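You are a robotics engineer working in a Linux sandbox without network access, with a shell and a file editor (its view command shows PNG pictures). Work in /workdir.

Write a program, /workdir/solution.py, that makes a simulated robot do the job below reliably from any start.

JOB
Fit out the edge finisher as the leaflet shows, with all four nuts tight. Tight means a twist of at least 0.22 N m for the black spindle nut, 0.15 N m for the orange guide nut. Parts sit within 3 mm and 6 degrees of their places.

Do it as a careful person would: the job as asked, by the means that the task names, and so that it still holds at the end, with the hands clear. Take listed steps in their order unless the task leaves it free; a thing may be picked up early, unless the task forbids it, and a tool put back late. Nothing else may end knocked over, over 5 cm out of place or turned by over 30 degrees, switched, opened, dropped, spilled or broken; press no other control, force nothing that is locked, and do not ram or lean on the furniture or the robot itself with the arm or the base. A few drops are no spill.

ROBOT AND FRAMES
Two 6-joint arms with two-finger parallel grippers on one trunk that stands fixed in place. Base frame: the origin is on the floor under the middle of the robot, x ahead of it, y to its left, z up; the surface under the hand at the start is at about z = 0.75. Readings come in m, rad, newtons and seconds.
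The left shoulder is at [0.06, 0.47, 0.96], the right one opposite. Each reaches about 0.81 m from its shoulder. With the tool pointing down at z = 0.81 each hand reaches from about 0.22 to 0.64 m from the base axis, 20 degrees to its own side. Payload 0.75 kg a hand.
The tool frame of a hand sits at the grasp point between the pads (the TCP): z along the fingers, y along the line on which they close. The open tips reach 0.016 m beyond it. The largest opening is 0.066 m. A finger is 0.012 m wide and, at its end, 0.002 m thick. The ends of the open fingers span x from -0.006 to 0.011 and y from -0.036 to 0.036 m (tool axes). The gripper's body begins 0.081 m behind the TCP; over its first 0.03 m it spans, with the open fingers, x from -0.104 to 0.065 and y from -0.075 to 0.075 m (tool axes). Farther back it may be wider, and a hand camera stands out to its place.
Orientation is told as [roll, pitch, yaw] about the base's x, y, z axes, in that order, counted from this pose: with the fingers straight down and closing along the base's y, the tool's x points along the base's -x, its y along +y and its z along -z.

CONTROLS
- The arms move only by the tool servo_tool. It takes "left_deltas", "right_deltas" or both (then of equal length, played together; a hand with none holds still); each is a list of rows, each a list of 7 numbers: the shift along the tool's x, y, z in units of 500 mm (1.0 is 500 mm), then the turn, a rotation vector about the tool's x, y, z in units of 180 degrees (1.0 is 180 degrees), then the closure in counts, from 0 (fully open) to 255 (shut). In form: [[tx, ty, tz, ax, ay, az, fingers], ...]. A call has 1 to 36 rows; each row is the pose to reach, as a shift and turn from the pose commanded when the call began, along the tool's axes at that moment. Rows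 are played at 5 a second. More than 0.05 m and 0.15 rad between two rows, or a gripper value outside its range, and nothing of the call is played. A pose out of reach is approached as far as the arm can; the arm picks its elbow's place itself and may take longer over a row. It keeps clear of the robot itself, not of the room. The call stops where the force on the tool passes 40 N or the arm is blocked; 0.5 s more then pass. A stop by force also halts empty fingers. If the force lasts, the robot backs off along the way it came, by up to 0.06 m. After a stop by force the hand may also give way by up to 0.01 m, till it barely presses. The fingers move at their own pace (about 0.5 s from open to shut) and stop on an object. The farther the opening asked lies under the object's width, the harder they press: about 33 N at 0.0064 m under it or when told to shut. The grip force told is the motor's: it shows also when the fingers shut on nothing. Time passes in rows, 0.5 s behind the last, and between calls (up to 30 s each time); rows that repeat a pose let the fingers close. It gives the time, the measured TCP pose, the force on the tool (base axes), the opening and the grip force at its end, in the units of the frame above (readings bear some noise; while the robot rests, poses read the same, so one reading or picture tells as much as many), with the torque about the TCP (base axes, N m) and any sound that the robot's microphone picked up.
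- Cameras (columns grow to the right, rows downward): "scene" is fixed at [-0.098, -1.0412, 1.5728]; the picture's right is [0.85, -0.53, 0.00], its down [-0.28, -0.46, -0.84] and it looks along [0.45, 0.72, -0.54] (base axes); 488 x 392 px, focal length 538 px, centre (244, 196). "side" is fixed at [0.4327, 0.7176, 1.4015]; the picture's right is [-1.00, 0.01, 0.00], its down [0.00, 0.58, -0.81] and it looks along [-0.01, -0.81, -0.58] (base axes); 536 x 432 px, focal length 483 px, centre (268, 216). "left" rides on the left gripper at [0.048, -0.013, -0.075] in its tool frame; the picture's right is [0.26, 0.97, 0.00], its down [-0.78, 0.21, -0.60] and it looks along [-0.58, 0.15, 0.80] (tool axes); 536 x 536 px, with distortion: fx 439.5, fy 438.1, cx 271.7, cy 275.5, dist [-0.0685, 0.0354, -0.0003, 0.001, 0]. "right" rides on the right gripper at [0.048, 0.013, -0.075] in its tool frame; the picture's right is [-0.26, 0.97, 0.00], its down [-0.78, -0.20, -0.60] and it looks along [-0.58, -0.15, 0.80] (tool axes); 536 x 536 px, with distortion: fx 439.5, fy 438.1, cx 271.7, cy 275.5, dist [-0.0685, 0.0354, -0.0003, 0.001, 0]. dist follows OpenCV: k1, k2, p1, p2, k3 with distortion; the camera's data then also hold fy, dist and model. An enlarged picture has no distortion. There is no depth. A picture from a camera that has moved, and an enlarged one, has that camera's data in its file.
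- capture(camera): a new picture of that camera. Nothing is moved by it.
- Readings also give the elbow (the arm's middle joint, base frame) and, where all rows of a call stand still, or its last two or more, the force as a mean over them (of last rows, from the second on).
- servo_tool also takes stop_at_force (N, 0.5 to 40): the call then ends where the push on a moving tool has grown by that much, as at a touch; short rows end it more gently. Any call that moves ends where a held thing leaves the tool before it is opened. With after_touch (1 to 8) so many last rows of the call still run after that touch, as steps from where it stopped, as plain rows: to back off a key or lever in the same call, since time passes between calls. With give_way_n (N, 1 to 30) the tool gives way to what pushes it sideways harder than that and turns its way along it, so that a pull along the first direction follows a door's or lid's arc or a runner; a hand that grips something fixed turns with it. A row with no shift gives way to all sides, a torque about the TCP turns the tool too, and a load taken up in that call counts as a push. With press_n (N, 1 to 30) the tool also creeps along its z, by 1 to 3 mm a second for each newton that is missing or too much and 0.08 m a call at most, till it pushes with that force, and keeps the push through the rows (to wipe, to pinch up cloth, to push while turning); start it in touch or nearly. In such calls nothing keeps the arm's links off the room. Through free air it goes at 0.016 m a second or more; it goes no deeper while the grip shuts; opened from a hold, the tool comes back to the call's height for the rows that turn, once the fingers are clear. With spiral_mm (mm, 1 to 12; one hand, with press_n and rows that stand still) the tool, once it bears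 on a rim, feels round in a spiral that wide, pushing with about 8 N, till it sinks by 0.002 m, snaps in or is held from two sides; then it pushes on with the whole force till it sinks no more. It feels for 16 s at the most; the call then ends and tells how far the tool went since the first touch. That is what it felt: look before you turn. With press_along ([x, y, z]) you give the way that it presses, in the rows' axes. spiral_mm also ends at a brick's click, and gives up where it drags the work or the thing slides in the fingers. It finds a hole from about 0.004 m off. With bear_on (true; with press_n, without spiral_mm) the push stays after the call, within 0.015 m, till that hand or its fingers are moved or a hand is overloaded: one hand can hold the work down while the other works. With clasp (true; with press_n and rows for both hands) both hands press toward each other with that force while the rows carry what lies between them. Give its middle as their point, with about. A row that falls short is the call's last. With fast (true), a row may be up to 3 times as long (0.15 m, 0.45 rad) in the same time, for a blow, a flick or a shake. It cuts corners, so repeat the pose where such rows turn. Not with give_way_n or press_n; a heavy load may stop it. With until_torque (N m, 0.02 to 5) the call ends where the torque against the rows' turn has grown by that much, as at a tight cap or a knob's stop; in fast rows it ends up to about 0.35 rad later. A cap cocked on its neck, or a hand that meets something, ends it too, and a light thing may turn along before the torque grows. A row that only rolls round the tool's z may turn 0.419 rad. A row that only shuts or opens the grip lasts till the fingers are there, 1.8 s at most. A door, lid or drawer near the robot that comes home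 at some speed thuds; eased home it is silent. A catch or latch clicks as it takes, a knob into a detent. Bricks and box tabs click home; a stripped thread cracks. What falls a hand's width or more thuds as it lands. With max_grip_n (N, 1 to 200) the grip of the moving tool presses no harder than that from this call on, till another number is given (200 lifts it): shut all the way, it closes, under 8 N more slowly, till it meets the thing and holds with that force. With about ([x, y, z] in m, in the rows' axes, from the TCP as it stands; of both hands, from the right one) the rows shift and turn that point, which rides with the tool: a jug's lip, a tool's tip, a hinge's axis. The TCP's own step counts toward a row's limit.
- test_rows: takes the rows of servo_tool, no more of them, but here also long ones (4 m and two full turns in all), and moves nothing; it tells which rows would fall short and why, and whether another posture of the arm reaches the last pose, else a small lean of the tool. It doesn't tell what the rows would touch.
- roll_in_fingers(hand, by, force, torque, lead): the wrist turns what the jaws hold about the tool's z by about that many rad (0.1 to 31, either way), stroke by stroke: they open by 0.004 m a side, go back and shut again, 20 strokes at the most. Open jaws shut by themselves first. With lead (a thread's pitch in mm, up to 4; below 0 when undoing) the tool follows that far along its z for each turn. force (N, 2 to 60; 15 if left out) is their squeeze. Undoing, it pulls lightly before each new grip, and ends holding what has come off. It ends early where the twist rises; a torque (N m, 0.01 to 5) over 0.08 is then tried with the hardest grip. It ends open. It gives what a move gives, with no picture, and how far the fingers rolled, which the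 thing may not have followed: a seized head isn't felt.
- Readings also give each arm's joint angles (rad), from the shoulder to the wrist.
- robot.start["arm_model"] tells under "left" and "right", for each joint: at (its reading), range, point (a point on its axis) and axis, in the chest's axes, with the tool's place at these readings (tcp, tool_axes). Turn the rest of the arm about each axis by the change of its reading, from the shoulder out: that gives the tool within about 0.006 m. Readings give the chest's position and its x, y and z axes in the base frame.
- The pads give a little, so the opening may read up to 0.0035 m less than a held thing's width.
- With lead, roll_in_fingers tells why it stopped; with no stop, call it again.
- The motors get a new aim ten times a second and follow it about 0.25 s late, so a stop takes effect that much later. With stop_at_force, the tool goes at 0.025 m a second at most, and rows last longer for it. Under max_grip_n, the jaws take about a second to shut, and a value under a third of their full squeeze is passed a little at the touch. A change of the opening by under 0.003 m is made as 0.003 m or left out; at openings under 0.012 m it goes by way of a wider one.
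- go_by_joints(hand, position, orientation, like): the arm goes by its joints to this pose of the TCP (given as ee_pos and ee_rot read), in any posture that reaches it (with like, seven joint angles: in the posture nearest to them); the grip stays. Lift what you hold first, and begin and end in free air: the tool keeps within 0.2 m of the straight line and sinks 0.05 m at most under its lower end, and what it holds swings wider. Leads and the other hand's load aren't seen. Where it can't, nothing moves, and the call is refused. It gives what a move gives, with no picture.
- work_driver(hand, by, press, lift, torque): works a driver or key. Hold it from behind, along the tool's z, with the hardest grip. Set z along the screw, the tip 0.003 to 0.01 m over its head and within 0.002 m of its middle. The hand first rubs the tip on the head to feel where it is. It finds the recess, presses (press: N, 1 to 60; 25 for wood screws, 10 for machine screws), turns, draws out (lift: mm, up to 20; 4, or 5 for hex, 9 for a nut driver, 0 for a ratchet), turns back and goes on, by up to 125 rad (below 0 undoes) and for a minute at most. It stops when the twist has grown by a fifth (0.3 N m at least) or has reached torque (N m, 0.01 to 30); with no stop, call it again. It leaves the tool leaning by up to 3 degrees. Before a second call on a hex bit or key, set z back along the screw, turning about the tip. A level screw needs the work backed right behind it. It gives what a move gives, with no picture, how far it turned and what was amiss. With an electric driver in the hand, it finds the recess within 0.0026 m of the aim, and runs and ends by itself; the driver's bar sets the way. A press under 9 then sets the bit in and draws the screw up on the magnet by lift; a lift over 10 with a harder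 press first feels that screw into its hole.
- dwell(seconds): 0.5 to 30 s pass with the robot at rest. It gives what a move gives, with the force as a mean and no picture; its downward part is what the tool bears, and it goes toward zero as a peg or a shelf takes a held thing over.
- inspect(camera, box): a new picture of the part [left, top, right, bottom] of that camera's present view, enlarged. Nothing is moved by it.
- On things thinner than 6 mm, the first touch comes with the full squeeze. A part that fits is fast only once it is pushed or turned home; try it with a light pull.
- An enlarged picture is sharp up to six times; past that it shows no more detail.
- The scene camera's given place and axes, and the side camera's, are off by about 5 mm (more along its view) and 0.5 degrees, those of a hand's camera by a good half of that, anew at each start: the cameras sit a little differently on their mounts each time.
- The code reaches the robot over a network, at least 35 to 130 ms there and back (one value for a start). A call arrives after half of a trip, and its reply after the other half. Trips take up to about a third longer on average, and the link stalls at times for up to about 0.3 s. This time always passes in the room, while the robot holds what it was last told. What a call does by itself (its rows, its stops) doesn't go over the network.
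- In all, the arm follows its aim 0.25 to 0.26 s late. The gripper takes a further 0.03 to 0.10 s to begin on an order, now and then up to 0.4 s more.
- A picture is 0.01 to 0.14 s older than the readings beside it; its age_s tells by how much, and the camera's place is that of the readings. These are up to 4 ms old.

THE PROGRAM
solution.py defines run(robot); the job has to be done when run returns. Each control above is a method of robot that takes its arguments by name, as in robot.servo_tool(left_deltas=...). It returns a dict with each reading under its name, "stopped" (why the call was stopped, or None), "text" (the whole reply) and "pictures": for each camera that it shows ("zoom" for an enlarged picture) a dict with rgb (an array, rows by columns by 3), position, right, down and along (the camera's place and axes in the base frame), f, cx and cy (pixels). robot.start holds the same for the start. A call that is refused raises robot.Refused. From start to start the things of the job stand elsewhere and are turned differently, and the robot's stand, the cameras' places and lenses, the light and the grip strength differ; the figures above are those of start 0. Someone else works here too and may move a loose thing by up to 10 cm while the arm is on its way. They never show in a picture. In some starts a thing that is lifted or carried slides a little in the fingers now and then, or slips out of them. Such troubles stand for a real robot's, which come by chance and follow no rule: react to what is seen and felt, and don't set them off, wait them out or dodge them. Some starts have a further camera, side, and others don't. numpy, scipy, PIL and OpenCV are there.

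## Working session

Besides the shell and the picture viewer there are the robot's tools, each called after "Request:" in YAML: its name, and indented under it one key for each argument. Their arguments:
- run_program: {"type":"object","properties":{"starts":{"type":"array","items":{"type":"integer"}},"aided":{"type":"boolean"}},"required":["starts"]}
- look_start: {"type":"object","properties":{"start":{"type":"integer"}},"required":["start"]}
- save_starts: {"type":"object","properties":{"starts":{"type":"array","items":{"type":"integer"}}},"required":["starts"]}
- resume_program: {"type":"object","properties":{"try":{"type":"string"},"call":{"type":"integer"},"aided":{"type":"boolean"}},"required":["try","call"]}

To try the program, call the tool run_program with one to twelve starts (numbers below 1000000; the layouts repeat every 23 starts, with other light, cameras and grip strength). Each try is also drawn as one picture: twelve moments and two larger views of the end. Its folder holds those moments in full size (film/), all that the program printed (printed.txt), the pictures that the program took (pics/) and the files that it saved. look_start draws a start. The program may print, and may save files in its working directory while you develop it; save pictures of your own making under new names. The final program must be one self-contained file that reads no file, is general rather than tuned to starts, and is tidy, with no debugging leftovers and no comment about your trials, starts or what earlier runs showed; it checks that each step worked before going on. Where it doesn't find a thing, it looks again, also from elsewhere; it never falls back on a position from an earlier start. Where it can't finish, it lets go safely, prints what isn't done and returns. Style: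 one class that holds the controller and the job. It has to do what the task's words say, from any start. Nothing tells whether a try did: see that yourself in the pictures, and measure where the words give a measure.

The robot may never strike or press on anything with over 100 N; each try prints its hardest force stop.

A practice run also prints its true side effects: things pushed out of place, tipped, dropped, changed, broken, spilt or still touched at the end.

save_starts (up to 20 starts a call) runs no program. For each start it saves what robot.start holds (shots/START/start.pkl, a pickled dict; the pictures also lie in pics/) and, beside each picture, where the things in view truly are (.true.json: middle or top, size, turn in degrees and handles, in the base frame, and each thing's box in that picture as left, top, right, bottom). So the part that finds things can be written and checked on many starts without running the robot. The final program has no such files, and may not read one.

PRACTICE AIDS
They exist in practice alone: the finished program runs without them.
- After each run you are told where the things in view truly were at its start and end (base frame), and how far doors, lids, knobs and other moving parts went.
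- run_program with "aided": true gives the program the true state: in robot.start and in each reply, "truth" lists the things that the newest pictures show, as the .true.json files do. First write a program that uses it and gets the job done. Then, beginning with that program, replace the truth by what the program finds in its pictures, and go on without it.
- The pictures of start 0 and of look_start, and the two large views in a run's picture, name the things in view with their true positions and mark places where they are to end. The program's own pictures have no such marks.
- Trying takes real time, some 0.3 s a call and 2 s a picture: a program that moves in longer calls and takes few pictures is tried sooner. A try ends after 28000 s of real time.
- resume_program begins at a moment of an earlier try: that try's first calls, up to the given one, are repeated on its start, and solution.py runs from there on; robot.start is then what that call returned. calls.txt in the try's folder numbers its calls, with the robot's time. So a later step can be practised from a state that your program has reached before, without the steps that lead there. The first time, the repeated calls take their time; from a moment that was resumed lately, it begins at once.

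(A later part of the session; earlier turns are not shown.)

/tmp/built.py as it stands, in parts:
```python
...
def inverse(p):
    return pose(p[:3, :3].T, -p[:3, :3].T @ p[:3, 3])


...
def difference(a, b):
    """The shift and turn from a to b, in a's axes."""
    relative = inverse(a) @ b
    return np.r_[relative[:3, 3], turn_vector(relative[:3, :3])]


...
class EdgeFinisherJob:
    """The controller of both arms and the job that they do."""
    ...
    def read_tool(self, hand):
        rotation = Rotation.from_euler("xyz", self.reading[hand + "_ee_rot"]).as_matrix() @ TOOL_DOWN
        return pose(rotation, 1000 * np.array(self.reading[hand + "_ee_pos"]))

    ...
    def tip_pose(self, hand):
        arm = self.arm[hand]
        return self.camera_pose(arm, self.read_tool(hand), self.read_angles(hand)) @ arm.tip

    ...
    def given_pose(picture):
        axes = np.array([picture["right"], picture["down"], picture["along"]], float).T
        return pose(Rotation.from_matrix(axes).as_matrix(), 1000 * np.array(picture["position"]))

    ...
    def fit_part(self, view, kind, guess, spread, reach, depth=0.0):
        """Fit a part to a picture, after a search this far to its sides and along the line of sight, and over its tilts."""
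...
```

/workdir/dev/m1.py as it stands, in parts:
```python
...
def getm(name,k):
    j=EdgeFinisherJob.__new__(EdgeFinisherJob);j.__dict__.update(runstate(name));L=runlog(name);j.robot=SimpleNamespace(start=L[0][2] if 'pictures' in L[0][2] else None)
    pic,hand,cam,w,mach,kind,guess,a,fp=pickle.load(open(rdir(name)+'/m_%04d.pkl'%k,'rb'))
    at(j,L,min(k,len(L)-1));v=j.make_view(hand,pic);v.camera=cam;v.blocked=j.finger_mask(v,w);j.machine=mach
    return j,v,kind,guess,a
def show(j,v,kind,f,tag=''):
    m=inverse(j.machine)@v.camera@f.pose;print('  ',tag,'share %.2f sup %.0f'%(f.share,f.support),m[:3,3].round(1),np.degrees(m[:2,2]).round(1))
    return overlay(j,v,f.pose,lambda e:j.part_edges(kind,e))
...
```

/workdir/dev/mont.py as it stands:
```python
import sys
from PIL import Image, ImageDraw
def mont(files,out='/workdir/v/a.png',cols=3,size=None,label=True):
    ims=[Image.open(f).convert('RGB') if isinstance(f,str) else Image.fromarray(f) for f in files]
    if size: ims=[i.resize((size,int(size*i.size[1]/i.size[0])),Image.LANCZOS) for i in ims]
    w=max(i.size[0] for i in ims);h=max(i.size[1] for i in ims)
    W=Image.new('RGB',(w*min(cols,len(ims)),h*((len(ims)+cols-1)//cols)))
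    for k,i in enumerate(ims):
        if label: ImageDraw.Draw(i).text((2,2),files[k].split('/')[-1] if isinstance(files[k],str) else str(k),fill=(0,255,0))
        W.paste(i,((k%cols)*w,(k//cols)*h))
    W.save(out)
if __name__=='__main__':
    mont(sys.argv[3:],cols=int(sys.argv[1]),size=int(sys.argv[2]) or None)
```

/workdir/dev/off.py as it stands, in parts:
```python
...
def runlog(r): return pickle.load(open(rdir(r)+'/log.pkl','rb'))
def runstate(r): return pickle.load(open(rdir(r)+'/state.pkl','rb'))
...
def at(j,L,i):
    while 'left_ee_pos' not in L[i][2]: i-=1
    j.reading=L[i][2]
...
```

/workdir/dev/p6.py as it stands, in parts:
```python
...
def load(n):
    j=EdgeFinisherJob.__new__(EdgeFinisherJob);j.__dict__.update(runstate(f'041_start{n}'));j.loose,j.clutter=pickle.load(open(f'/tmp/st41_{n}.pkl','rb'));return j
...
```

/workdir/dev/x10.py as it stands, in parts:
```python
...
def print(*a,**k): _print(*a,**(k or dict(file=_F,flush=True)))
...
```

```bash
cd /workdir && ls -d runs/* | tail -30; grep -rl "test_rows" runs/*/solution.py | tail -3; cat src/20_fit.py | sed -n 1,200p
```

```text
runs/040_start4
runs/041_start0
runs/041_start1
runs/041_start10
runs/041_start11
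runs/041_start2
runs/041_start3
runs/041_start5
runs/041_start7
runs/041_start8
runs/041_start9
runs/042_start9
runs/043_start0
runs/043_start1
runs/043_start10
runs/043_start11
runs/043_start2
runs/043_start7
runs/043_start8
runs/043_start9
runs/044_start0
runs/044_start1
runs/044_start10
runs/044_start11
runs/044_start2
runs/044_start3
runs/044_start5
runs/044_start6
runs/044_start7
runs/044_start9
runs/017_start4/solution.py
    # -------------------------------------------------------------------------------------- pictures

    @staticmethod
    def given_pose(picture):
        axes = np.array([picture["right"], picture["down"], picture["along"]], float).T
        return pose(Rotation.from_matrix(axes).as_matrix(), 1000 * np.array(picture["position"]))

    def look(self, hand):
        """Take a picture with a hand's camera and prepare it for finding edges."""
        return self.make_view(hand, self.call("capture", camera=hand)["pictures"][hand])

    def look_closely(self, hand, point, radius):
        """An enlarged picture of what lies round a point, given in the camera's frame."""
        plain = SimpleNamespace(picture=self.robot.start["pictures"][hand])
        size = plain.picture["rgb"].shape[0]
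        half = int(np.clip(plain.picture["f"] * radius / point[2], size / 10, size / 2))
        left, top = np.clip(self.pixels(plain, point) - half, 0, size - 2 * half).astype(int).tolist()
        reply = self.call("inspect", camera=hand, box=[left, top, left + 2 * half, top + 2 * half])
        return self.make_view(hand, reply["pictures"]["zoom"])

    def make_view(self, hand, picture):
        rgb = picture["rgb"].astype("f4")
        red, green, blue = cv2.split(rgb)
        pale = 0.7 * blue + 0.3 * green - 0.6 * np.maximum(red - blue, 0)
        lifted = 16 * np.sqrt(rgb + 6)
        grey = lifted.mean(2, keepdims=True)
        channels = cv2.GaussianBlur(np.dstack([pale, 0.58 * grey + 1.2 * (lifted - grey)]), (0, 0), 0.7)
        arm = self.arm[hand]
        view = SimpleNamespace(picture=picture, rgb=rgb, channels=channels, hand=hand, angles=self.read_angles(hand),
                               tool=self.given_pose(picture) @ inverse(arm.mount))
        view.camera = self.camera_pose(arm, view.tool, view.angles)
        view.blocked = self.finger_mask(view, self.opening(hand))
        return view

    @staticmethod
    def pixels(view, points):
        """Where points, given in the camera's frame, lie in the picture."""
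        picture = view.picture
        flat = points[..., :2] / np.maximum(points[..., 2:], 1.0)
        if "dist" in picture:
            k1, k2, p1, p2, k3 = picture["dist"]
            x, y = flat[..., 0], flat[..., 1]
            r2 = np.minimum(x * x + y * y, 1.5)
            gain = 1 + r2 * (k1 + r2 * (k2 + r2 * k3))
            flat = np.stack([x * gain + 2 * p1 * x * y + p2 * (r2 + 2 * x * x),
                             y * gain + 2 * p2 * x * y + p1 * (r2 + 2 * y * y)], -1)
        return flat * (picture["f"], picture.get("fy", picture["f"])) + (picture["cx"] - 0.5, picture["cy"] - 0.5)

    @staticmethod
    def in_sight(view, points, pixels):
        height, width = view.blocked.shape
        inside = (points[..., 2] > 15) & (pixels.min(-1) > 3) & (pixels[..., 0] < width - 4) & (pixels[..., 1] < height - 4)
        at = np.where(inside[..., None], pixels, 0).astype(int)
        return inside & ~view.blocked[at[..., 1], at[..., 0]]

    def project_edges(self, view, relative, points, tangents):
        """Edge points in the camera's frame, their pixels and their outward normals in the picture."""
        seen = apply(relative, points)
        pixels = self.pixels(view, seen)
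        step = self.pixels(view, apply(relative, points + 0.1 * tangents)) - pixels
        step /= np.linalg.norm(step, axis=1)[:, None] + 1e-12
        return seen, pixels, np.stack([-step[:, 1], step[:, 0]], 1)

    @staticmethod
    def scan(view, pixels, normals, polarity, span):
        """Offsets and strengths of the edges that cross each normal."""
        offsets = np.arange(-span - 1, span + 1.1, 0.5)
        line = pixels[:, None] + offsets[None, :, None] * normals[:, None]
        across = normals[:, None, ::-1] * (1, -1)
        profile = sum(sample(view.channels, line + k * across) for k in (-1, 0, 1)) / 3
        drop = profile[:, :-2] - profile[:, 2:]
        slope = np.where(polarity[:, None] == 0, np.linalg.norm(drop[..., 1:], axis=2), drop[..., 0] * polarity[:, None])
        before, here, after = slope[:, :-2], slope[:, 1:-1], slope[:, 2:]
        peak = (here > before) & (here >= after) & (here > 2.5)
        fine = 0.25 * (before - after) / np.minimum(before - 2 * here + after, -1e-6)
        return offsets[2:-2] + np.where(peak, fine, 0), np.where(peak, here / (np.abs(here) + 10), 0)

    @staticmethod
    def contrasts(view, grain):
        """Products of the picture's slopes at this grain, from which the contrast across any direction follows."""
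        smooth = cv2.GaussianBlur(view.channels[..., 1:], (0, 0), grain)
        across, down = (cv2.Sobel(smooth, cv2.CV_32F, *order) * (grain / 4) for order in ((1, 0), (0, 1)))
        return np.dstack([(across * across).sum(2), 2 * (across * down).sum(2), (down * down).sum(2)])

    def seek(self, view, contrasts, edges, guess, shifts):
        """Score shifts of a thing, given in its own axes, by the contrast across its edges."""
        points, tangents, _ = edges(inverse(guess)[:3, 3])
        seen, _, normals = self.project_edges(view, guess, points, tangents)
        seen = seen + (shifts @ guess[:3, :3].T)[:, None]
        pixels = self.pixels(view, seen)
        squares = np.stack([normals[:, 0] ** 2, normals[:, 0] * normals[:, 1], normals[:, 1] ** 2], 1)
        contrast = np.sqrt(np.maximum((sample(contrasts, pixels) * squares).sum(2), 0))
        return np.where(self.in_sight(view, seen, pixels), contrast / (contrast + 12), 0.15).mean(1)

    def fit_edges(self, view, edges, guess, spread, span, start=None):
        """Fit a thing's pose in the camera's frame to the picture.

        edges(eye) gives its edge points as seen from a place in its own frame; spread is the doubt in
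        the guess, as six deviations or as a covariance, in its own axes.
        """
        prior = np.diag(1 / np.square(spread)) if np.ndim(spread) == 1 else np.linalg.inv(spread)
        fit = SimpleNamespace(pose=guess if start is None else start, support=0.0, share=0.0, information=0 * prior)
        for limit in [s for s in (30, 16, 9, 5) if s <= span] + [3, 2.5]:
            blur = 0.42 * limit if limit > 5 else 0.27 * limit
            points, tangents, polarity = edges(inverse(fit.pose)[:3, 3])
            seen, pixels, normals = self.project_edges(view, fit.pose, points, tangents)
            use = self.in_sight(view, seen, pixels)
            if use.sum() < 8:
                fit.support = fit.share = 0.0
                break
            points, pixels, normals = points[use], pixels[use], normals[use]
            offsets, strengths = self.scan(view, pixels, normals, polarity[use], limit)
            for _ in range(4):
                seen = apply(fit.pose, points)
                now = self.pixels(view, seen)
                gaps = offsets - ((now - pixels) * normals).sum(1)[:, None]
                votes = strengths * np.exp(-0.5 * (gaps / blur) ** 2)
                total = votes.sum(1)
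                weights, residuals = total / (total + 0.08), (votes * gaps).sum(1) / (total + 1e-9)
                rate = np.stack([((self.pixels(view, seen + 0.01 * axis) - now) * normals).sum(1) / 0.01
                                 for axis in fit.pose[:3, :3].T], 1)
                rate = np.hstack([rate, np.cross(points, rate)])
                fit.information = rate.T @ (rate * weights[:, None]) / blur ** 2
                pull = rate.T @ (weights * residuals) / blur ** 2 - prior @ difference(guess, fit.pose)
                fit.pose = fit.pose @ nudge(np.linalg.solve(fit.information + prior, pull))
            fit.support, fit.share = weights.sum(), weights.mean()
        return fit

    # --------------------------------------------------------------------------------------- fingers

    @staticmethod
    def finger_corners(width, side, rise):
        """The inner and outer corners of a finger's cross-section, this far above its end."""
        inner, outer = side * (width / 2 + 0.098 * rise), side * (width / 2 + 2.2 + 0.426 * rise)
        return np.array([[4.9 + 0.357 * rise, inner, -rise], [-4.9 - 0.357 * rise, inner, -rise],
                         [-4.9 - 0.205 * rise, outer, -rise], [4.9 + 0.205 * rise, outer, -rise]])

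    def finger_mask(self, view, width):
        mask = np.zeros(view.rgb.shape[:2], "u1")
        for side in (1, -1):
            corners = np.vstack([self.finger_corners(width, side, rise) for rise in range(0, 61, 10)])
            pixels = self.pixels(view, apply(self.arm[view.hand].tip, corners))
            cv2.fillConvexPoly(mask, cv2.convexHull(pixels.astype("i4")), 1)
        return cv2.dilate(mask, np.ones((9, 9), "u1")) > 0

    def finger_edges(self, width):
        edges = []
        for side in (1, -1):
            end, low, high = (self.finger_corners(width, side, rise) for rise in (0, 30, 45))
            for a, b, count in ((end[0], end[1], 6), (end[1], high[1], 24), (low[3], end[3], 24)):
                edges.append((segment(*(a, b)[::side], count), 0))
        return gather(edges)

    def find_fingers(self, hand):
        """Learn from their outlines where the fingers are in front of the camera."""
        arm = self.arm[hand]
        view = self.look(hand)
        arm.mount = inverse(self.read_tool(hand)) @ self.given_pose(view.picture)
        view.blocked[:] = False
        edges = self.finger_edges(self.opening(hand))
        guess = inverse(arm.mount) @ pose(None, TIP)
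        dark = cv2.GaussianBlur(np.log(view.rgb.max(2) + 10), (0, 0), 1.5)
        shifts = np.stack(np.meshgrid(*[np.arange(-8, 8.1, 1.0)] * 3), -1).reshape(-1, 3)
        seen, _, normals = self.project_edges(view, guess, *edges[:2])
        pixels = self.pixels(view, seen + shifts[:, None])
        contrast = np.clip(sample(dark, pixels + 5 * normals) - sample(dark, pixels - 5 * normals), -0.5, 0.8).mean(1)
        fit = self.fit_edges(view, lambda eye: edges, guess, [4, 4, 4, 0.005, 0.005, 0.005], 9,
                             shifted(guess, shifts[contrast.argmax()]))
        if fit.share > 0.6:
            arm.tip = fit.pose
        return fit.share > 0.6

    # --------------------------------------------------------------------------------------- machine

    def machine_edges(self, eye):
        """The edges of the machine that show from this place in its frame."""
        x, y = PLATE
        corners = [(x, -y, 0), (x, y, 0), (-x, y, 0), (-x, -y, 0)]
        groups = [[(segment(corners[i], corners[(i + 1) % 4], 40 if i % 2 else 60), 1) for i in range(4)]]
        solids = [None]
        for px, py, radius, height in POSTS.values():
            foot, first, _, second = cylinder_outline(eye, (px, py), radius - 0.1, 0, height - 1, 4)
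            groups.append([(foot, -1), (first, 0), (second, 0)])
            solids.append(((px, py), radius + 2, 0, height + 1))
        *centre, radius, height = ROUND_SOCKET
        groups.append([(edge, -1) for edge in cylinder_outline(eye, centre, radius, 0, height, 18)])
        solids.append((centre, radius + 2, 0, height + 1))
        *centre, half, height = SQUARE_SOCKET
        groups.append([(edge, -1) for edge in box_outline(eye, centre, half, 0, height, 4)[0]])
        solids.append((centre, 1.3 * half + 2, 0, height + 1))
        points, tangents, polarity = gather(sum(groups, []))
        owner = np.concatenate([np.full(sum(len(e[0]) for e, _ in group), i) for i, group in enumerate(groups)])
        shows = np.ones(len(points), bool)
        for i, solid in enumerate(solids):
            if solid:
                shows &= (owner == i) | ~hidden(points, eye, *solid)
        shows &= ~self.behind_parts(points, eye, self.fitted + self.parts_in_hand())
        return points[shows], tangents[shows], polarity[shows]

    def behind_parts(self, points, eye, parts):
```

```bash
cd /workdir && ls runs/044_start5 | head -20; ls runs/044_start5/m_* ; cat dev/m1.py; sed -n 200,351p src/20_fit.py
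```

```text
calls.txt
film
film.png
log.pkl
m_0294.pkl
m_0404.pkl
m_0410.pkl
m_0430.pkl
m_0473.pkl
m_0482.pkl
m_1020.pkl
mid.pkl
mid1.pkl
mid10.pkl
mid11.pkl
mid12.pkl
mid13.pkl
mid2.pkl
mid3.pkl
mid4.pkl
runs/044_start5/m_0294.pkl
runs/044_start5/m_0404.pkl
runs/044_start5/m_0410.pkl
runs/044_start5/m_0430.pkl
runs/044_start5/m_0473.pkl
runs/044_start5/m_0482.pkl
runs/044_start5/m_1020.pkl
from off import *
def getm(name,k):
    j=EdgeFinisherJob.__new__(EdgeFinisherJob);j.__dict__.update(runstate(name));L=runlog(name);j.robot=SimpleNamespace(start=L[0][2] if 'pictures' in L[0][2] else None)
    pic,hand,cam,w,mach,kind,guess,a,fp=pickle.load(open(rdir(name)+'/m_%04d.pkl'%k,'rb'))
    at(j,L,min(k,len(L)-1));v=j.make_view(hand,pic);v.camera=cam;v.blocked=j.finger_mask(v,w);j.machine=mach
    return j,v,kind,guess,a
def show(j,v,kind,f,tag=''):
    m=inverse(j.machine)@v.camera@f.pose;print('  ',tag,'share %.2f sup %.0f'%(f.share,f.support),m[:3,3].round(1),np.degrees(m[:2,2]).round(1))
    return overlay(j,v,f.pose,lambda e:j.part_edges(kind,e))
if __name__=='__main__':
  ims=[]
  for name,k in (('043_start0',101),('043_start0',173),('043_start1',160),('043_start1',165),('043_start10',187),('043_start10',191)):
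    j,v,kind,guess,a=getm(name,k);print(name,k,kind,a)
    ims.append(show(j,v,kind,j.fit_part(v,kind,guess,*a),'as is'))
    show(j,v,kind,j.fit_part(v,kind,guess,[4,4,2,.06,.06,.001],a[1],2),'mid')
    ims.append(show(j,v,kind,j.fit_part(v,kind,guess,[4,4,4,.1,.1,.001],4,4),'loose'))
  ims=[cv2.resize(i,(400,400)) for i in ims]
  cv2.imwrite('/workdir/v/a.png',np.vstack([np.hstack(ims[i:i+4]) for i in (0,4,8)])[...,::-1])
    def behind_parts(self, points, eye, parts):
        covered = np.zeros(len(points), bool)
        for part in parts:
            for centre, radius, low, high in self.cylinders(part.kind, part.place):
                covered |= hidden(points, eye, centre, radius + 2, low - 1, high + 1)
        return covered

    def parts_in_hand(self):
        return [SimpleNamespace(kind=arm.held.kind, place=inverse(self.machine) @ self.tip_pose(hand) @ arm.held.pose)
                for hand, arm in self.arm.items() if arm.held]

    @staticmethod
    def cylinders(kind, place):
        """Upright cylinders that together cover a part."""
        radius, height = PARTS[kind][:2]
        spots = np.linspace(-1, 1, 15) * (GUIDE_HALF_LENGTH - 6) if kind == "guide" else [0]
        radius *= {"guide": 1.15, "wax": 1.35}.get(kind, 1)
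        return [(apply(place, (x, 0, 0))[:2], radius, place[2, 3], place[2, 3] + height) for x in spots]

    def spot_machine(self, view):
        """Places where the picture shows a plain pale plate of the machine's size, the likeliest first."""
        cell = 4.0
        xs, ys = np.arange(150, 800, cell), np.arange(-450, 450, cell)
        grid = np.stack([*np.meshgrid(xs, ys, indexing="ij"), np.full((len(xs), len(ys)), TABLE + PLATE_HEIGHT)], -1)
        seen = apply(inverse(view.camera), grid)
        pixels = self.pixels(view, seen)
        red, green, blue = cv2.split(sample(view.rgb, pixels) + 1)
        lit = self.in_sight(view, seen, pixels) & (green > 60)
        if lit.sum() < 2000:
            return
        wood = np.percentile((blue / red)[lit], 15)
        pale = lit * ((blue / red > 1.38 * wood) & (red / green > 0.85)) - 0.7 * (lit & (blue / red < 1.2 * wood))
        a, b = np.meshgrid(*[np.arange(-45, 46) * cell] * 2, indexing="ij")
        yaws, scores = np.radians(np.arange(-30, 31, 3)), []
        for yaw in yaws:
            margin = np.maximum(np.abs(a * np.cos(yaw) + b * np.sin(yaw)) - PLATE[0],
                                np.abs(b * np.cos(yaw) - a * np.sin(yaw)) - PLATE[1])
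            inside, band = margin < 0, (margin >= 0) & (margin < 24)
            kernel = inside / inside.sum() - band / band.sum()
            scores.append(cv2.filter2D(pale, -1, kernel, borderType=cv2.BORDER_CONSTANT))
        scores = np.where(grid[..., 0] < REACH + 30, scores, -np.inf)
        for _ in range(3):
            k, i, j = np.unravel_index(scores.argmax(), scores.shape)
            scores[:, np.linalg.norm(grid - grid[i, j], axis=2) < 60] = -np.inf
            yield pose(turn(UP * yaws[k]), grid[i, j])

    def find_machine(self):
        """Look down from one place after another until the machine's edges fit a picture."""
        for x, y, yaw in ((360, 130, -0.2), (340, 20, 0.0), (430, 250, -0.9), (430, 60, -1.2)):
            for hand, arm in self.arm.items():
                self.follow(hand, [pose(attitude(arm.side * yaw, -0.3), (x, arm.side * y, LOOKOUT_HEIGHT))])
                self.find_fingers(hand)
                view = self.look(hand)
                self.park(hand)
                for guess in self.spot_machine(view):
                    fit = self.search_machine(view, guess)
                    if fit.share > 0.7 and fit.support > 130:
                        found = view.camera @ fit.pose
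                        self.machine = pose(turn(UP * heading(found[:, 0])), [*found[:2, 3], TABLE + PLATE_HEIGHT])
                        return
        raise Setback("the machine is not to be seen")

    def search_machine(self, view, machine):
        """Fit the machine in a picture whose camera pose is still some degrees in doubt."""
        guess = inverse(view.camera) @ machine
        smooth = cv2.GaussianBlur(view.channels[..., 0], (0, 0), 3)
        slopes = np.dstack([cv2.Sobel(smooth, cv2.CV_32F, *order) / 8 for order in ((1, 0), (0, 1))])
        points, tangents, polarity = self.machine_edges(inverse(guess)[:3, 3])
        tilts = np.stack(np.meshgrid(*[np.arange(-0.2, 0.201, 0.01)] * 2, [0]), -1).reshape(-1, 3)
        tilts = Rotation.from_rotvec(tilts).as_matrix()
        starts = []
        for roll in np.arange(-0.15, 0.151, 0.03):
            rolled = pose(turn(UP * roll)) @ guess
            seen, _, normals = self.project_edges(view, rolled, points, tangents)
            seen = seen @ tilts.transpose(0, 2, 1)
            pixels = self.pixels(view, seen)
            drop = -(sample(slopes, pixels) * normals).sum(2) * polarity
            score = (np.tanh(drop / 4) * self.in_sight(view, seen, pixels)).sum(1)
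            starts.append((score.max(), pose(tilts[score.argmax()]) @ rolled))
        starts.sort(key=lambda start: -start[0])
        fits = [self.fit_edges(view, self.machine_edges, guess, [50, 50, 50, 0.1, 0.1, 0.1], 16, start)
                for _, start in starts[:5]]
        return max(fits, key=lambda fit: fit.support)

    def calibrate(self):
        """Fit the arms' errors and the machine's place to all pictures of the machine so far."""
        arm_spread = np.r_[[2.0] * 3, [0.012] * 2, 0.02, 0.02, 0.02, 0.04, 0.04, 0.05, [3.0] * 3, [0.007] * 3]
        prior = 1 / np.r_[arm_spread, arm_spread, 50, 50, 0.5, 0.2] ** 2
        floor = np.diag(np.r_[[0.3] * 3, [0.001] * 3] ** 2)
        for _ in range(3):
            values = np.r_[self.arm["left"].errors, self.arm["right"].errors,
                           0, 0, self.machine[2, 3] - TABLE - PLATE_HEIGHT, 0]
            normal, pull = np.diag(prior), -prior * values
            for sighting in self.sightings:
                arm = self.arm[sighting.hand]
                camera = self.camera_pose(arm, sighting.tool, sighting.angles)
                _, axes, points = self.forward(arm, sighting.angles)
                centre, rotation = self.machine[:3, 3], self.machine[:3, :3]
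                turns = [(axis, points[0]) for axis in np.eye(3)[:2]] + list(zip(axes, points))
                rates = [np.r_[axis, 0, 0, 0] for axis in np.eye(3)]
                rates += [np.r_[np.cross(axis, centre - point), axis] for axis, point in turns]
                rates += [np.r_[axis, 0, 0, 0] for axis in camera[:3, :3].T]
                rates += [np.r_[np.cross(axis, centre - camera[:3, 3]), axis] for axis in camera[:3, :3].T]
                rate = np.zeros((len(prior), 6))
                first = 17 * HANDS.index(sighting.hand)
                rate[first:first + 17], rate[34:] = rates, -np.eye(6)[[0, 1, 2, 5]]
                rate = np.hstack([rate[:, :3] @ rotation, rate[:, 3:] @ rotation]).T
                error = -difference(self.machine, camera @ sighting.fit.pose)
                weight = np.linalg.inv(np.linalg.inv(sighting.fit.information + 1e-6 * np.eye(6)) + floor)
                sighting.misfit = error @ weight @ error
                weight /= 1 + sighting.misfit / 40 if sighting.weighed else 1
                normal += rate.T @ weight @ rate
                pull += rate.T @ weight @ error
            step = np.linalg.solve(normal, pull)
            self.arm["left"].errors += step[:17]
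            self.arm["right"].errors += step[17:34]
            self.machine = pose(turn(UP * step[37]) @ self.machine[:3, :3], self.machine[:3, 3] + step[34:37])
        for sighting in self.sightings:
            sighting.weighed = True

    def note_sighting(self, view, fit):
        self.sightings.append(SimpleNamespace(hand=view.hand, tool=view.tool, angles=view.angles, fit=fit, weighed=False))
        self.calibrate()
        view.camera = self.camera_pose(self.arm[view.hand], view.tool, view.angles)

    def viewpoint(self, hand, target, yaw, lean, height):
        """The fingers' pose at this height from which the camera has the target ahead of their ends."""
        camera = pose(attitude(yaw, lean)) @ inverse(self.arm[hand].tip)
        ray = camera[:3, :3] @ (0, -0.2, 1)
        position = np.asarray(target) + ray * (height + camera[2, 3] - target[2]) / ray[2] - camera[:3, 3]
        return pose(attitude(yaw, lean), position)

    def learn_arm(self, hand):
        """Look at the machine from several postures to learn where the hand truly is."""
        arm = self.arm[hand]
        fingers_found, good = False, 0
        for yaw, lean, height in ((0.5, 0.0, 1010), (0.0, 0.0, 1000), (1.1, 0.1, 1000), (1.65, 0.15, 980), (0.8, -0.2, 975),
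                                  (0.4, 0.35, 945), (-0.45, 0.15, 980), (0.75, 0.15, 950), (1.2, 0.35, 960)):
            self.follow(hand, [self.viewpoint(hand, self.machine[:3, 3], -arm.side * yaw, lean, height)])
            self.call("dwell", seconds=0.5)
            fingers_found = fingers_found or self.find_fingers(hand)
            view = self.look(hand)
            if good < 2:
                fit = self.search_machine(view, self.machine)
            else:
                fit = self.fit_edges(view, self.machine_edges, inverse(view.camera) @ self.machine, [8, 8, 8, 0.03, 0.03, 0.03], 16)
            if fit.share > 0.6 and fit.support > 70:
                self.note_sighting(view, fit)
                good += 1
        self.park(hand)
        if good < 4 or not fingers_found:
            raise Setback(f"the {hand} hand's camera does not make out the machine and the fingers")
```

View /workdir/runs/044_start5/o_1020.jpg

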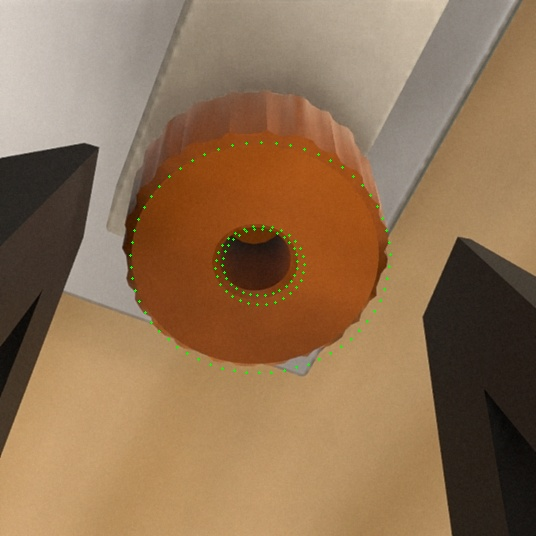

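```bash
cd /workdir && cat src/35_survey.py
```

```text
    # ---------------------------------------------------------------------------------------- survey

    def survey(self):
        """Look over the table, from more and more places, until every part that is still needed is found. Tells what is not."""
        views = []
        for swing, lean, drop in ((0.0, -0.3, 0), (0.3, -0.1, 30), (-0.3, 0.1, 50)):
            for hand, arm in self.arm.items():
                self.ask_opening(hand, OPEN)
                for x, y, yaw, more in ((-90, 270, 0.4, 0), (-90, 270, 0, 0), (-90, 150, 0, 0), (0, 270, -1, 0),
                                        (-170, 270, -1.5, 0), (-170, 70, -1.5, 0), (170, 270, -1.5, 0.3)):
                    target = apply(self.machine, (x, arm.side * y, -PLATE_HEIGHT))
                    self.travel(hand, self.viewpoint(hand, target, arm.side * (yaw + swing), lean + more, LOOKOUT_HEIGHT - drop),
                                exactly=False)
                    views.append(self.look(hand))
            missing = self.take_stock(views)
            if not missing:
                break
        return missing

    def overhead(self, view, images, height):
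        """Maps, with cells of 2 mm, of what these images hold at a height of the machine's frame; where it shows well."""
        size = (MAP[1] + 1, MAP[0] + 1)
        points = np.dstack([*np.meshgrid(*[np.linspace(-half, half, half // 4 + 1) for half in MAP], indexing="ij"),
                            np.full(np.array(MAP) // 4 + 1, height)])
        relative = inverse(view.camera) @ self.machine
        seen, eye = apply(relative, points), inverse(relative)[:3, 3]
        steep = eye[2] - height > 0.6 * np.linalg.norm(seen, axis=2)
        coarse = np.dstack([self.pixels(view, seen), steep & ~behind_machine(points, eye)]).astype("f4")
        fine = cv2.warpAffine(coarse, np.float32([[4, 0, 0], [0, 4, 0]]), size)
        clear = cv2.remap((~view.blocked).astype("f4"), fine[..., 0], fine[..., 1], cv2.INTER_LINEAR)
        return [sample(image, fine) for image in images], (clear > 0.99) & (fine[..., 2] > 0.7)

    def tints(self, view):
        """The picture's colours counted from that of the table's wood, or None if too little of it shows."""
        logs = np.log(cv2.GaussianBlur(view.rgb, (0, 0), 0.8) + 8)
        tints = np.dstack([logs.mean(2), logs[..., 0] - logs[..., 1], logs[..., 1] - logs[..., 2]])
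        (colours,), shows = self.overhead(view, [tints], -PLATE_HEIGHT)
        near = np.s_[MAP[0] // 2 - 120:MAP[0] // 2 + 75:3, MAP[1] // 2 - 170:MAP[1] // 2 + 170:3]
        colours = colours[near][shows[near]]
        if len(colours) < 200:
            return None
        warmth = colours[:, 1:].sum(1)
        return tints - np.median(colours[np.abs(warmth - np.percentile(warmth, 75)) < 0.15], 0)

    def paint(self, pictures, tint, height):
        """Maps of how many pictures show this colour at a height, and of how many show the place at all."""
        layers = [self.overhead(view, [agreement(tints, tint)], height) for view, tints in pictures]
        return sum(agrees * shows for (agrees,), shows in layers), sum(shows.astype("f4") for _, shows in layers)

    @staticmethod
    def stencil(kind, yaw):
        """Masks of a part's top and of a band round it."""
        shape = PARTS[kind]
        half = (shape.face + (GUIDE_HALF_LENGTH - shape.radius) * (kind == "guide"), shape.face)
        count = round(half[0] / 2 + 7)
        points = np.abs(lattice((2 * count, 2 * count, 0), 2) @ turn(UP * yaw))[:, :2]
        spot = np.linalg.norm(points, axis=1)
        margin = (points - half).max(1) if kind in ("wax", "guide") else spot - shape.face
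        top = (margin < -0.5) & ((spot > shape.mouth + 0.5) | (not shape.mouth) | (kind == "guide"))
        return [mask.reshape(2 * count + 1, -1).astype("f4") for mask in (top, (margin > 3) & (margin < 8))]

    def candidates(self, pictures, kind, ground, count):
        """The places on the table or on the plate where the colours look most like this part's top."""
        agreed, seen = self.paint(pictures, TINTS[kind], ground + PARTS[kind].height)
        agreed, seen = agreed / np.maximum(seen, 1), np.minimum(seen, 1)
        yaws = np.radians({"guide": np.arange(0, 180, 4), "wax": np.arange(0, 90, 15)}.get(kind, [0]))
        scores = []
        for yaw in yaws:
            inside, around = (cv2.filter2D(agreed, -1, mask) / np.maximum(cv2.filter2D(seen, -1, mask), 0.6 * mask.sum())
                              for mask in self.stencil(kind, yaw))
            scores.append(inside - around)
        cells = lattice(MAP, 2.0).reshape(*seen.shape, 2)
        allowed = (np.abs(cells) < BODY).all(2) == (ground == 0)
        for x, y, radius, _ in SITES.values():
            allowed &= np.linalg.norm(cells - (x, y), axis=2) > radius + 5
        which, scores = np.argmax(scores, 0), np.max(scores, 0) * allowed
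        for _ in range(count):
            at = np.unravel_index(scores.argmax(), scores.shape)
            if scores[at] > 0.2:
                yield scores[at], pose(turn(UP * yaws[which[at]]), (*cells[at], ground))
            scores[np.linalg.norm(cells - cells[at], axis=2) < 1.5 * PARTS[kind].radius] = 0

    def showing(self, view, part, camera=None):
        """The share of a part's top that shows to the camera of this view, or would from another place."""
        shape = PARTS[part.kind]
        spots = [centre for centre, *_ in self.cylinders(part.kind, part.place)]
        rim = np.vstack([arc(spot, 0.9 * shape.face, part.place[2, 3] + shape.height + 1.1, 0, 2 * np.pi, 12)[0] for spot in spots])
        relative = inverse(view.camera if camera is None else camera) @ self.machine
        seen, eye = apply(relative, rim), inverse(relative)[:3, 3]
        others = [other for other in self.fitted + self.loose if other is not part]
        return (self.in_sight(view, seen, self.pixels(view, seen)) & ~behind_machine(rim, eye)
                & ~self.behind_parts(rim, eye, others)).mean()

    def confirm(self, part, views):
        """Fit a part's edges in the pictures that show it best. Corrects its place and tells how well they fit."""
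        guesses = [(self.showing(view, part), inverse(view.camera) @ self.machine @ part.place, view) for view in views]
        guesses.sort(key=lambda guess: np.linalg.norm(guess[1][:3, 3]) / 500 - guess[0])
        fits = [(self.fit_part(view, part.kind, guess, self.doubt(part.kind, 4), 5), view)
                for shows, guess, view in guesses[:4] if shows > 0.5]
        fits = sorted(fits, key=lambda pair: -pair[0].share)[:2]
        if not fits:
            return 0.0
        places = [inverse(self.machine) @ view.camera @ fit.pose for fit, view in fits]
        part.place = pose(turn(UP * heading(places[0][:, 0])), [*np.mean(places, 0)[:2, 3], part.place[2, 3]])
        return np.mean([fit.share for fit, _ in fits])

    @staticmethod
    def doubt(kind, sideways, height=0.05, tilt=0.001):
        """The spread for fitting a part; its turn about the upright shows only if it is not round."""
        return [sideways, sideways, height, tilt, tilt, {"wax": 0.05, "guide": 0.015}.get(kind, 0.0002) * sideways]

    def take_stock(self, views):
        """Find the parts that are not yet fitted and map all else that stands about. Tells what is missing."""
        pictures = [(view, tints) for view in views if (tints := self.tints(view)) is not None]
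        missing = [step.kind for step in STEPS[len(self.fitted):]]
        self.loose = []
        for ground in (-PLATE_HEIGHT, 0.0):
            found = []
            for kind in sorted(set(missing)):
                for likeness, place in self.candidates(pictures, kind, ground, missing.count(kind) + 3):
                    part = SimpleNamespace(kind=kind, place=place)
                    share = self.confirm(part, views)
                    part.score = likeness + 2 * share if share > 0.4 else 0
                    found.append(part)
            for part in sorted(found, key=lambda part: -part.score):
                if part.kind in missing and part.score > 1.45 and all(self.apart(part, other) for other in self.loose):
                    self.loose.append(part)
                    missing.remove(part.kind)
        self.map_clutter(pictures)
        return missing

    def apart(self, part, other):
        return all(np.linalg.norm(a[0] - b[0]) > 0.7 * (a[1] + b[1])
                   for a in self.cylinders(part.kind, part.place) for b in self.cylinders(other.kind, other.place))

    def map_clutter(self, pictures):
        """Whatever is not bare table is taken for a low thing, at the back for a leaning sheet, in front for the drop."""
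        wood, _ = self.paint(pictures, WOOD, -PLATE_HEIGHT)
        bench, seen = self.paint(pictures, BENCH, -PLATE_HEIGHT)
        bare = cv2.warpAffine(((wood > 0.7) | (bench > 0.8 * seen)).astype("u1"), np.float32([[2, 0, 0], [0, 2, 0]]),
                              self.clutter.shape[::-1], flags=cv2.INTER_NEAREST)
        bare[self.footprint(pose(), np.add(BODY, 4))] = 1
        for part in self.loose:
            for centre, radius, *_ in self.cylinders(part.kind, part.place):
                bare[self.footprint(pose(None, (*centre, 0)), radius + 5)] = 1
        _, labels, sizes, _ = cv2.connectedComponentsWithStats(cv2.morphologyEx(bare, cv2.MORPH_CLOSE, disc(4)))
        covered = labels != 1 + sizes[1:, cv2.CC_STAT_AREA].argmax()
        large = cv2.morphologyEx(covered.astype("u1"), cv2.MORPH_OPEN, np.ones((45, 45), "u1"))
        depth = np.zeros(large.shape, "f4")
        for row in range(MAP[0] + 100, len(depth)):
            depth[row] = (depth[row - 1] + 1) * large[row]
        heights = np.maximum(np.where(large, 35, 6 * covered), np.minimum(10 * np.ceil(0.21 * depth), 270))
        heights[np.logical_and.accumulate(covered) & (np.arange(len(depth)) < MAP[0] - 200)[:, None]] = 0.5
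        self.clutter = (heights - PLATE_HEIGHT).astype("f4")
```

```bash
cd /workdir/dev && cat off.py && cat > m2.py <<'E'
from m1 import *
j,v,kind,guess,a=getm('044_start5',1020);print(kind,a)
print(inverse(j.machine)@v.camera@guess)
ims=[]
for s in (a,(a[0],5,4),(a[0],3,6),([2,2,3,.005,.005,.001],5,5),([3,3,3,.02,.02,.001],5,5)):
    t=time.time();ims.append(show(j,v,kind,j.fit_part(v,kind,guess,*s),str(s)));print(time.time()-t)
cv2.imwrite('/workdir/v/a.png',np.hstack([cv2.resize(i,(400,400)) for i in ims])[...,::-1])
E
python m2.py
```

```text
import sys,pickle,glob,types,numpy as np,cv2,time,json
sys.path.insert(0,'/workdir/dev')
from mont import mont
np.set_printoptions(linewidth=200,suppress=True,precision=2)
_src=''.join(open(f).read() for f in sorted(glob.glob('/workdir/src/[0-8]*.py')))
open('/tmp/built.py','w').write(_src)
exec(compile(_src,'/tmp/built.py','exec'))
def job(start):
    return EdgeFinisherJob(SimpleNamespace(start=start,Refused=Exception))
def shot(s): return pickle.load(open(f'/workdir/shots/{s}/start.pkl','rb'))
def rdir(r): return glob.glob(f'/workdir/runs/{r:03d}_*')[0] if isinstance(r,int) else f'/workdir/runs/{r}'
def runlog(r): return pickle.load(open(rdir(r)+'/log.pkl','rb'))
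def runstate(r): return pickle.load(open(rdir(r)+'/state.pkl','rb'))
def overlay(j,view,rel,edges,scale=1):
    pts,tan,pol=edges(inverse(rel)[:3,3]);seen,px,n=j.project_edges(view,rel,pts,tan);ok=j.in_sight(view,seen,px)
    im=cv2.resize(view.rgb.astype('u1'),None,fx=scale,fy=scale,interpolation=cv2.INTER_CUBIC)
    for p in px[ok]: cv2.circle(im,tuple(((p+.5)*scale).astype(int).tolist()),1,(0,255,0),-1)
    return im
def at(j,L,i):
    while 'left_ee_pos' not in L[i][2]: i-=1
    j.reading=L[i][2]
NAMES={'steel collar':'collar','sanding drum':'drum','grooved burnisher':'burnisher','brass spacer':'spacer','felt buff':'felt','strap guide':'guide','beeswax stick':'wax','little gum jar':'jar','black spindle nut':'black nut','orange guide nut':'orange nut'}
def survey(name):
    d=f'/workdir/runs/{name}/';L=pickle.load(open(d+'log.pkl','rb'));j=job(L[0][2]);st=pickle.load(open(d+'state.pkl','rb'))
    for h,a in st.pop('arm').items(): j.arm[h].__dict__.update(a.__dict__)
    j.__dict__.update(st)
    vs=[]
    for o in pickle.load(open(d+'views.pkl','rb')):
        v=j.make_view(o.hand,o.picture);v.hand,v.tool,v.angles,v.camera,v.blocked,v.tag=o.hand,o.tool,o.angles,o.camera,o.blocked,o.tag;vs.append(v)
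    T=[(NAMES[t['name']],np.array(t['centre'])*1000,np.radians(t['yaw'])) for t in L[0][2]['truth'] if t['name'] in NAMES]
    return j,vs,T
orange nut (([1, 1, 3, 0.005, 0.005, 0.0002], 3, 4),)
[[  0.77   0.64  -0.   -59.8 ]
 [ -0.64   0.77   0.    95.  ]
 [ -0.     0.     1.    20.03]
 [  0.     0.     0.     1.  ]]Traceback (most recent call last):
  File "/workdir/dev/m2.py", line 6, in <module>
    t=time.time();ims.append(show(j,v,kind,j.fit_part(v,kind,guess,*s),str(s)));print(time.time()-t)
                                           ~~~~~~~~~~^^^^^^^^^^^^^^^^^
TypeError: EdgeFinisherJob.fit_part() missing 1 required positional argument: 'reach'
```

```bash
cd /workdir/dev && sed -i 's/j,v,kind,guess,a=getm(.044_start5.,1020);/j,v,kind,guess,a=getm("044_start5",1020);a=a[0];/' m2.py && python m2.py
```

```text
orange nut ([1, 1, 3, 0.005, 0.005, 0.0002], 3, 4)
[[  0.77   0.64  -0.   -59.8 ]
 [ -0.64   0.77   0.    95.  ]
 [ -0.     0.     1.    20.03]
 [  0.     0.     0.     1.  ]]
   ([1, 1, 3, 0.005, 0.005, 0.0002], 3, 4) share 0.77 sup 93 [-60.2  94.3  18.2] [0.2 0.3]
0.25054359436035156
   ([1, 1, 3, 0.005, 0.005, 0.0002], 5, 4) share 0.77 sup 92 [-60.2  94.3  18.2] [0.2 0.3]
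0.22057008743286133
   ([1, 1, 3, 0.005, 0.005, 0.0002], 3, 6) share 0.77 sup 93 [-60.2  94.3  18.2] [0.2 0.3]
0.2991964817047119
   ([2, 2, 3, 0.005, 0.005, 0.001], 5, 5) share 0.77 sup 93 [-60.2  94.3  18.2] [0.2 0.3]
0.22693157196044922
   ([3, 3, 3, 0.02, 0.02, 0.001], 5, 5) share 0.77 sup 92 [-60.3  94.2  18.2] [0.4 0.5]
0.22438478469848633
```

```bash
cd /workdir/dev && cat >> m2.py <<'E'
L=runlog('044_start5')
for i in range(1012,1022):
    n,kw,r=L[i]
    if 'left_ee_pos' in r:
        j.reading=r;print(i,n,len(kw.get('left_deltas',[])),r['time_s'],j.tip_pose('left')[:3,3],r['left_ft_force'],r['left_grip_width'])
    else: print(i,n,kw)
print((v.camera@j.arm['left'].tip)[:3,3])
at(j,L,1019)
g2=j.arm['left'].tip@inverse(j.tip_pose('left'))@v.camera@guess
print(difference(guess,g2))
show(j,v,kind,j.fit_part(v,kind,g2,*a),'online guess')
E
python m2.py | tail -14
```

```text
0.22196030616760254
1012 servo_tool 36 1678.4 [436.81 158.41 874.34] [5.3, -4.3, -1.7] 0.0373
1013 servo_tool 8 1680.5 [437.   156.64 855.97] [1.0, -0.9, 3.6] 0.0373
1014 servo_tool 2 1681.5 [436.69 156.57 846.9 ] [1.5, -1.1, 3.0] 0.0373
1015 servo_tool 2 1682.5 [436.97 157.81 845.98] [1.7, -1.4, 2.9] 0.0373
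1016 servo_tool 5 1684.2 [437.09 157.58 829.  ] [0.3, -0.5, 2.9] 0.0373
1017 servo_tool 2 1685.2 [436.54 158.1  826.98] [-0.7, 0.7, 2.1] 0.0373
1018 servo_tool 2 1686.2 [436.4  158.1  826.68] [-1.1, 0.6, 3.1] 0.0373
1019 servo_tool 3 1687.3 [436.48 157.51 826.49] [3.4, -1.8, 1.1] 0.0373
1020 inspect {'camera': 'left', 'box': [169, 101, 403, 335]}
1021 servo_tool 3 1688.9 [435.7  156.26 852.66] [0.9, -0.8, -3.7] 0.0373
[433.64 158.81 826.28]
[-3.02 -0.81 -0.21  0.    0.   -0.  ]
   online guess share 0.32 sup 38 [-59.9  92.5  22.2] [ 0.2 -0.1]
```

```bash
cd /workdir/dev && cat > m3.py <<'E'
from m1 import *
import os
for d in sorted(glob.glob('/workdir/runs/044_start*')):
    name=os.path.basename(d);L=runlog(name)
    j=EdgeFinisherJob.__new__(EdgeFinisherJob);j.__dict__.update(runstate(name))
    for f in sorted(glob.glob(d+'/m_*.pkl')):
        k=int(f[-8:-4]);pic,hand,cam,w,mach,kind,guess,a,fp=pickle.load(open(f,'rb'))
        at(j,L,k);t=j.given_pose(pic)@inverse(j.arm[hand].mount)
        dd=difference(j.read_tool(hand),t)
        print(name,k,kind,L[k-1][0],dd[:3],np.degrees(dd[3:]),pic.get('age_s'))
E
python m3.py | head -70; sed -n 1015,1023p ../runs/044_start5/calls.txt | cut -c1-200
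```

```text
044_start0 412 felt servo_tool [ 0.24 -0.02  0.01] [ 0.03 -0.01  0.04] 0.035
044_start0 416 felt servo_tool [ 0.12 -0.06  0.23] [ 0.1  -0.08 -0.01] 0.019
044_start0 446 collar dwell [-0.23  1.11  0.47] [0.1  0.04 0.09] 0.025
044_start10 175 jar dwell [-1.81 -0.84 -0.36] [0.01 0.01 0.09] 0.113
044_start10 239 jar dwell [-0.21 -0.35 -0.72] [-0.05  0.06  0.08] 0.13
044_start10 496 felt servo_tool [ 0.38 -0.19 -0.31] [-0.02 -0.03  0.09] 0.124
044_start10 503 felt servo_tool [0.05 0.   0.02] [-0.04 -0.06  0.05] 0.125
044_start10 522 felt dwell [-0.18 -0.02 -0.2 ] [0.02 0.02 0.08] 0.135
044_start10 564 felt servo_tool [ 0.17 -0.07  0.11] [ 0.01 -0.02  0.07] 0.136
044_start10 569 felt servo_tool [0.14 0.08 0.16] [0.02 0.04 0.1 ] 0.115
044_start10 586 felt dwell [ 0.04  0.05 -0.08] [ 0.   -0.04  0.03] 0.11
044_start10 681 felt dwell [-0.01  0.   -0.16] [-0.07 -0.02  0.03] 0.135
044_start10 776 felt dwell [ 0.09  0.03 -0.25] [-0.05  0.02  0.07] 0.137
044_start10 871 felt dwell [-0.08 -0.07 -0.14] [-0.03  0.01  0.02] 0.14
044_start10 966 felt dwell [ 0.1  -0.11 -0.02] [-0.1  -0.05  0.03] 0.138
044_start11 145 jar dwell [-0.76 -0.31  0.06] [ 0.04 -0.05 -0.04] 0.029
044_start11 175 jar dwell [ 0.4  -0.49  0.22] [ 0.02 -0.08 -0.06] 0.046
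044_start11 301 drum servo_tool [-0.07 -0.21  0.22] [ 0.07 -0.08 -0.05] 0.031
044_start11 307 drum servo_tool [ 0.24 -0.84  0.08] [-0.01 -0.08  0.02] 0.047
044_start11 447 felt servo_tool [ 0.14 -0.08  0.19] [ 0.13  0.03 -0.06] 0.034
044_start11 451 felt servo_tool [ 0.03 -0.37  0.22] [ 0.05  0.   -0.04] 0.045
044_start11 474 felt servo_tool [ 0.93 -1.46 -0.13] [0.02 0.05 0.02] 0.044
044_start11 479 felt servo_tool [ 0.59 -0.87 -0.26] [ 0.05 -0.05  0.05] 0.031
044_start11 497 felt dwell [ 0.58 -0.92 -0.19] [ 0.04 -0.05 -0.05] 0.051
044_start11 539 felt servo_tool [ 0.78 -1.35 -0.35] [ 0.03 -0.04  0.05] 0.022
044_start11 545 felt servo_tool [ 0.64 -1.61 -0.21] [-0.02 -0.04 -0.08] 0.038
044_start11 571 felt dwell [ 0.98 -1.35  0.23] [ 0.01 -0.05  0.02] 0.022
044_start2 445 felt servo_tool [-0.63  0.11  0.28] [ 0.05 -0.04 -0.07] 0.027
044_start2 449 felt servo_tool [-0.39  0.15  0.01] [ 0.03 -0.05 -0.11] 0.053
044_start2 473 felt dwell [-0.39  0.46  0.01] [ 0.15  0.03 -0.03] 0.04
044_start2 568 felt dwell [-0.46  0.3   0.19] [ 0.08 -0.01 -0.03] 0.041
044_start2 663 felt dwell [-0.37  0.26  0.22] [ 0.06 -0.03  0.01] 0.047
044_start3 350 felt servo_tool [-0.05 -0.31  0.07] [ 0.03  0.09 -0.05] 0.048
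044_start3 354 felt servo_tool [-0.25 -0.44  0.14] [-0.15  0.14  0.06] 0.021
044_start3 373 felt servo_tool [-0.1  -1.23 -0.52] [-0.08 -0.14  0.06] 0.025
044_start3 379 felt servo_tool [ 0.23 -0.53 -0.22] [-0.04 -0.15  0.02] 0.033
044_start3 396 felt servo_tool [ 0.34 -0.78 -0.01] [-0.1  -0.11  0.  ] 0.041
044_start5 294 drum servo_tool [ 0.01  0.69 -0.34] [-0.04 -0.07  0.07] 0.045
044_start5 404 felt servo_tool [-0.66 -0.14  0.01] [-0.04  0.07 -0.02] 0.052
044_start5 410 felt servo_tool [-0.41  0.16 -0.06] [0.01 0.03 0.06] 0.04
044_start5 430 felt dwell [-0.18  0.06  0.14] [0.02 0.01 0.01] 0.032
044_start5 473 felt servo_tool [-0.22  0.14 -0.19] [ 0.03  0.04 -0.03] 0.03
044_start5 482 felt servo_tool [-0.38  0.02  0.11] [ 0.04 -0.09  0.03] 0.029
044_start5 1020 orange nut servo_tool [-1.66  2.63  0.21] [ 0.03 -0.09  0.09] 0.029
044_start6 242 collar dwell [0.32 0.04 0.31] [ 0.03 -0.06  0.  ] 0.113
044_start6 362 felt servo_tool [ 0.01  0.01 -0.09] [ 0.03 -0.1   0.01] 0.114
044_start6 366 felt servo_tool [ 0.09 -0.07  0.17] [ 0.07 -0.1   0.07] 0.114
044_start6 415 felt servo_tool [ 0.16 -0.01 -0.17] [ 0.05 -0.07  0.03] 0.095
044_start6 421 felt servo_tool [ 0.13 -0.4  -0.32] [ 0.01 -0.11  0.06] 0.109
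044_start6 425 felt servo_tool [ 0.22 -0.05 -0.27] [ 0.02 -0.12  0.  ] 0.095
044_start7 272 jar dwell [ 0.47 -0.23  0.26] [-0.12 -0.05 -0.07] 0.033
044_start7 400 drum servo_tool [ 0.28 -0.18 -0.17] [-0.07  0.   -0.06] 0.021
044_start7 405 drum servo_tool [ 0.1   0.06 -0.05] [-0.1  -0.06 -0.01] 0.025
044_start7 421 drum servo_tool [-0.05  0.32 -0.25] [-0.04 -0.08 -0.03] 0.024
044_start7 510 spacer dwell [0.09 0.28 0.56] [0.01 0.02 0.01] 0.042
044_start7 527 felt servo_tool [-0.14 -0.23 -0.11] [-0.01  0.    0.13] 0.041
044_start7 534 felt servo_tool [ 0.07  0.34 -0.25] [ 0.02 -0.12  0.16] 0.029
044_start7 560 felt dwell [ 0.22  0.41 -0.44] [ 0.01 -0.09  0.13] 0.029
044_start7 600 felt servo_tool [-0.09  0.28 -0.26] [ 0.01 -0.1   0.11] 0.022
044_start7 606 felt servo_tool [-0.11  0.4  -0.12] [ 0.06 -0.06  0.13] 0.038
044_start7 627 felt servo_tool [ 0.16  0.36 -0.11] [ 0.03 -0.09  0.09] 0.022
044_start7 642 felt dwell [ 0.05  0.39 -0.12] [-0.02 -0.12  0.1 ] 0.025
044_start7 683 felt servo_tool [ 0.27  0.12 -0.14] [ 0.04 -0.15  0.14] 0.021
044_start7 688 felt servo_tool [-0.13  0.45 -0.22] [-0.04 -0.05  0.15] 0.021
044_start7 706 felt dwell [-0.06  0.22 -0.07] [ 0.07 -0.16  0.16] 0.019
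044_start7 749 felt servo_tool [ 0.14  0.09 -0.12] [ 0.07 -0.06  0.2 ] 0.036
044_start7 757 felt servo_tool [ 0.27  0.21 -0.08] [ 0.02 -0.07  0.08] 0.048
044_start9 471 felt servo_tool [-0.16  0.06 -0.15] [-0.01 -0.06  0.04] 0.12
044_start9 476 felt servo_tool [-0.59 -0.27 -0.11] [ 0.01 -0.1   0.01] 0.127
1015 1682.5 s servo_tool
1016 1684.2 s servo_tool
1017 1685.2 s servo_tool
1018 1686.2 s servo_tool
1019 1687.3 s servo_tool
1020 1687.4 s inspect
1021 1688.9 s servo_tool
1022 1693.0 s servo_tool
1023 1695.2 s servo_tool
```

```bash
cd /workdir && ls runs/044_start5/pics | head; ls runs/044_start5/pics | wc -l; cat runs/044_start5/pics/$(ls runs/044_start5/pics | grep json | sed -n 20p)
```

```text
000_left.json
000_left.png
000_right.json
000_right.png
000_scene.json
000_scene.png
000_side.json
000_side.png
005_left.json
005_left.png
412
{"position": [0.3798, -0.0818, 1.0813], "right": [-0.7515, 0.6591, 0.0301], "down": [0.5179, 0.561, 0.6458], "along": [0.4086, 0.5009, -0.763], "f": 439.5, "cx": 271.7, "cy": 275.5, "fy": 438.1, "dist": [-0.0685, 0.0354, -0.0003, 0.001, 0], "model": "radial", "age_s": 0.023}
```

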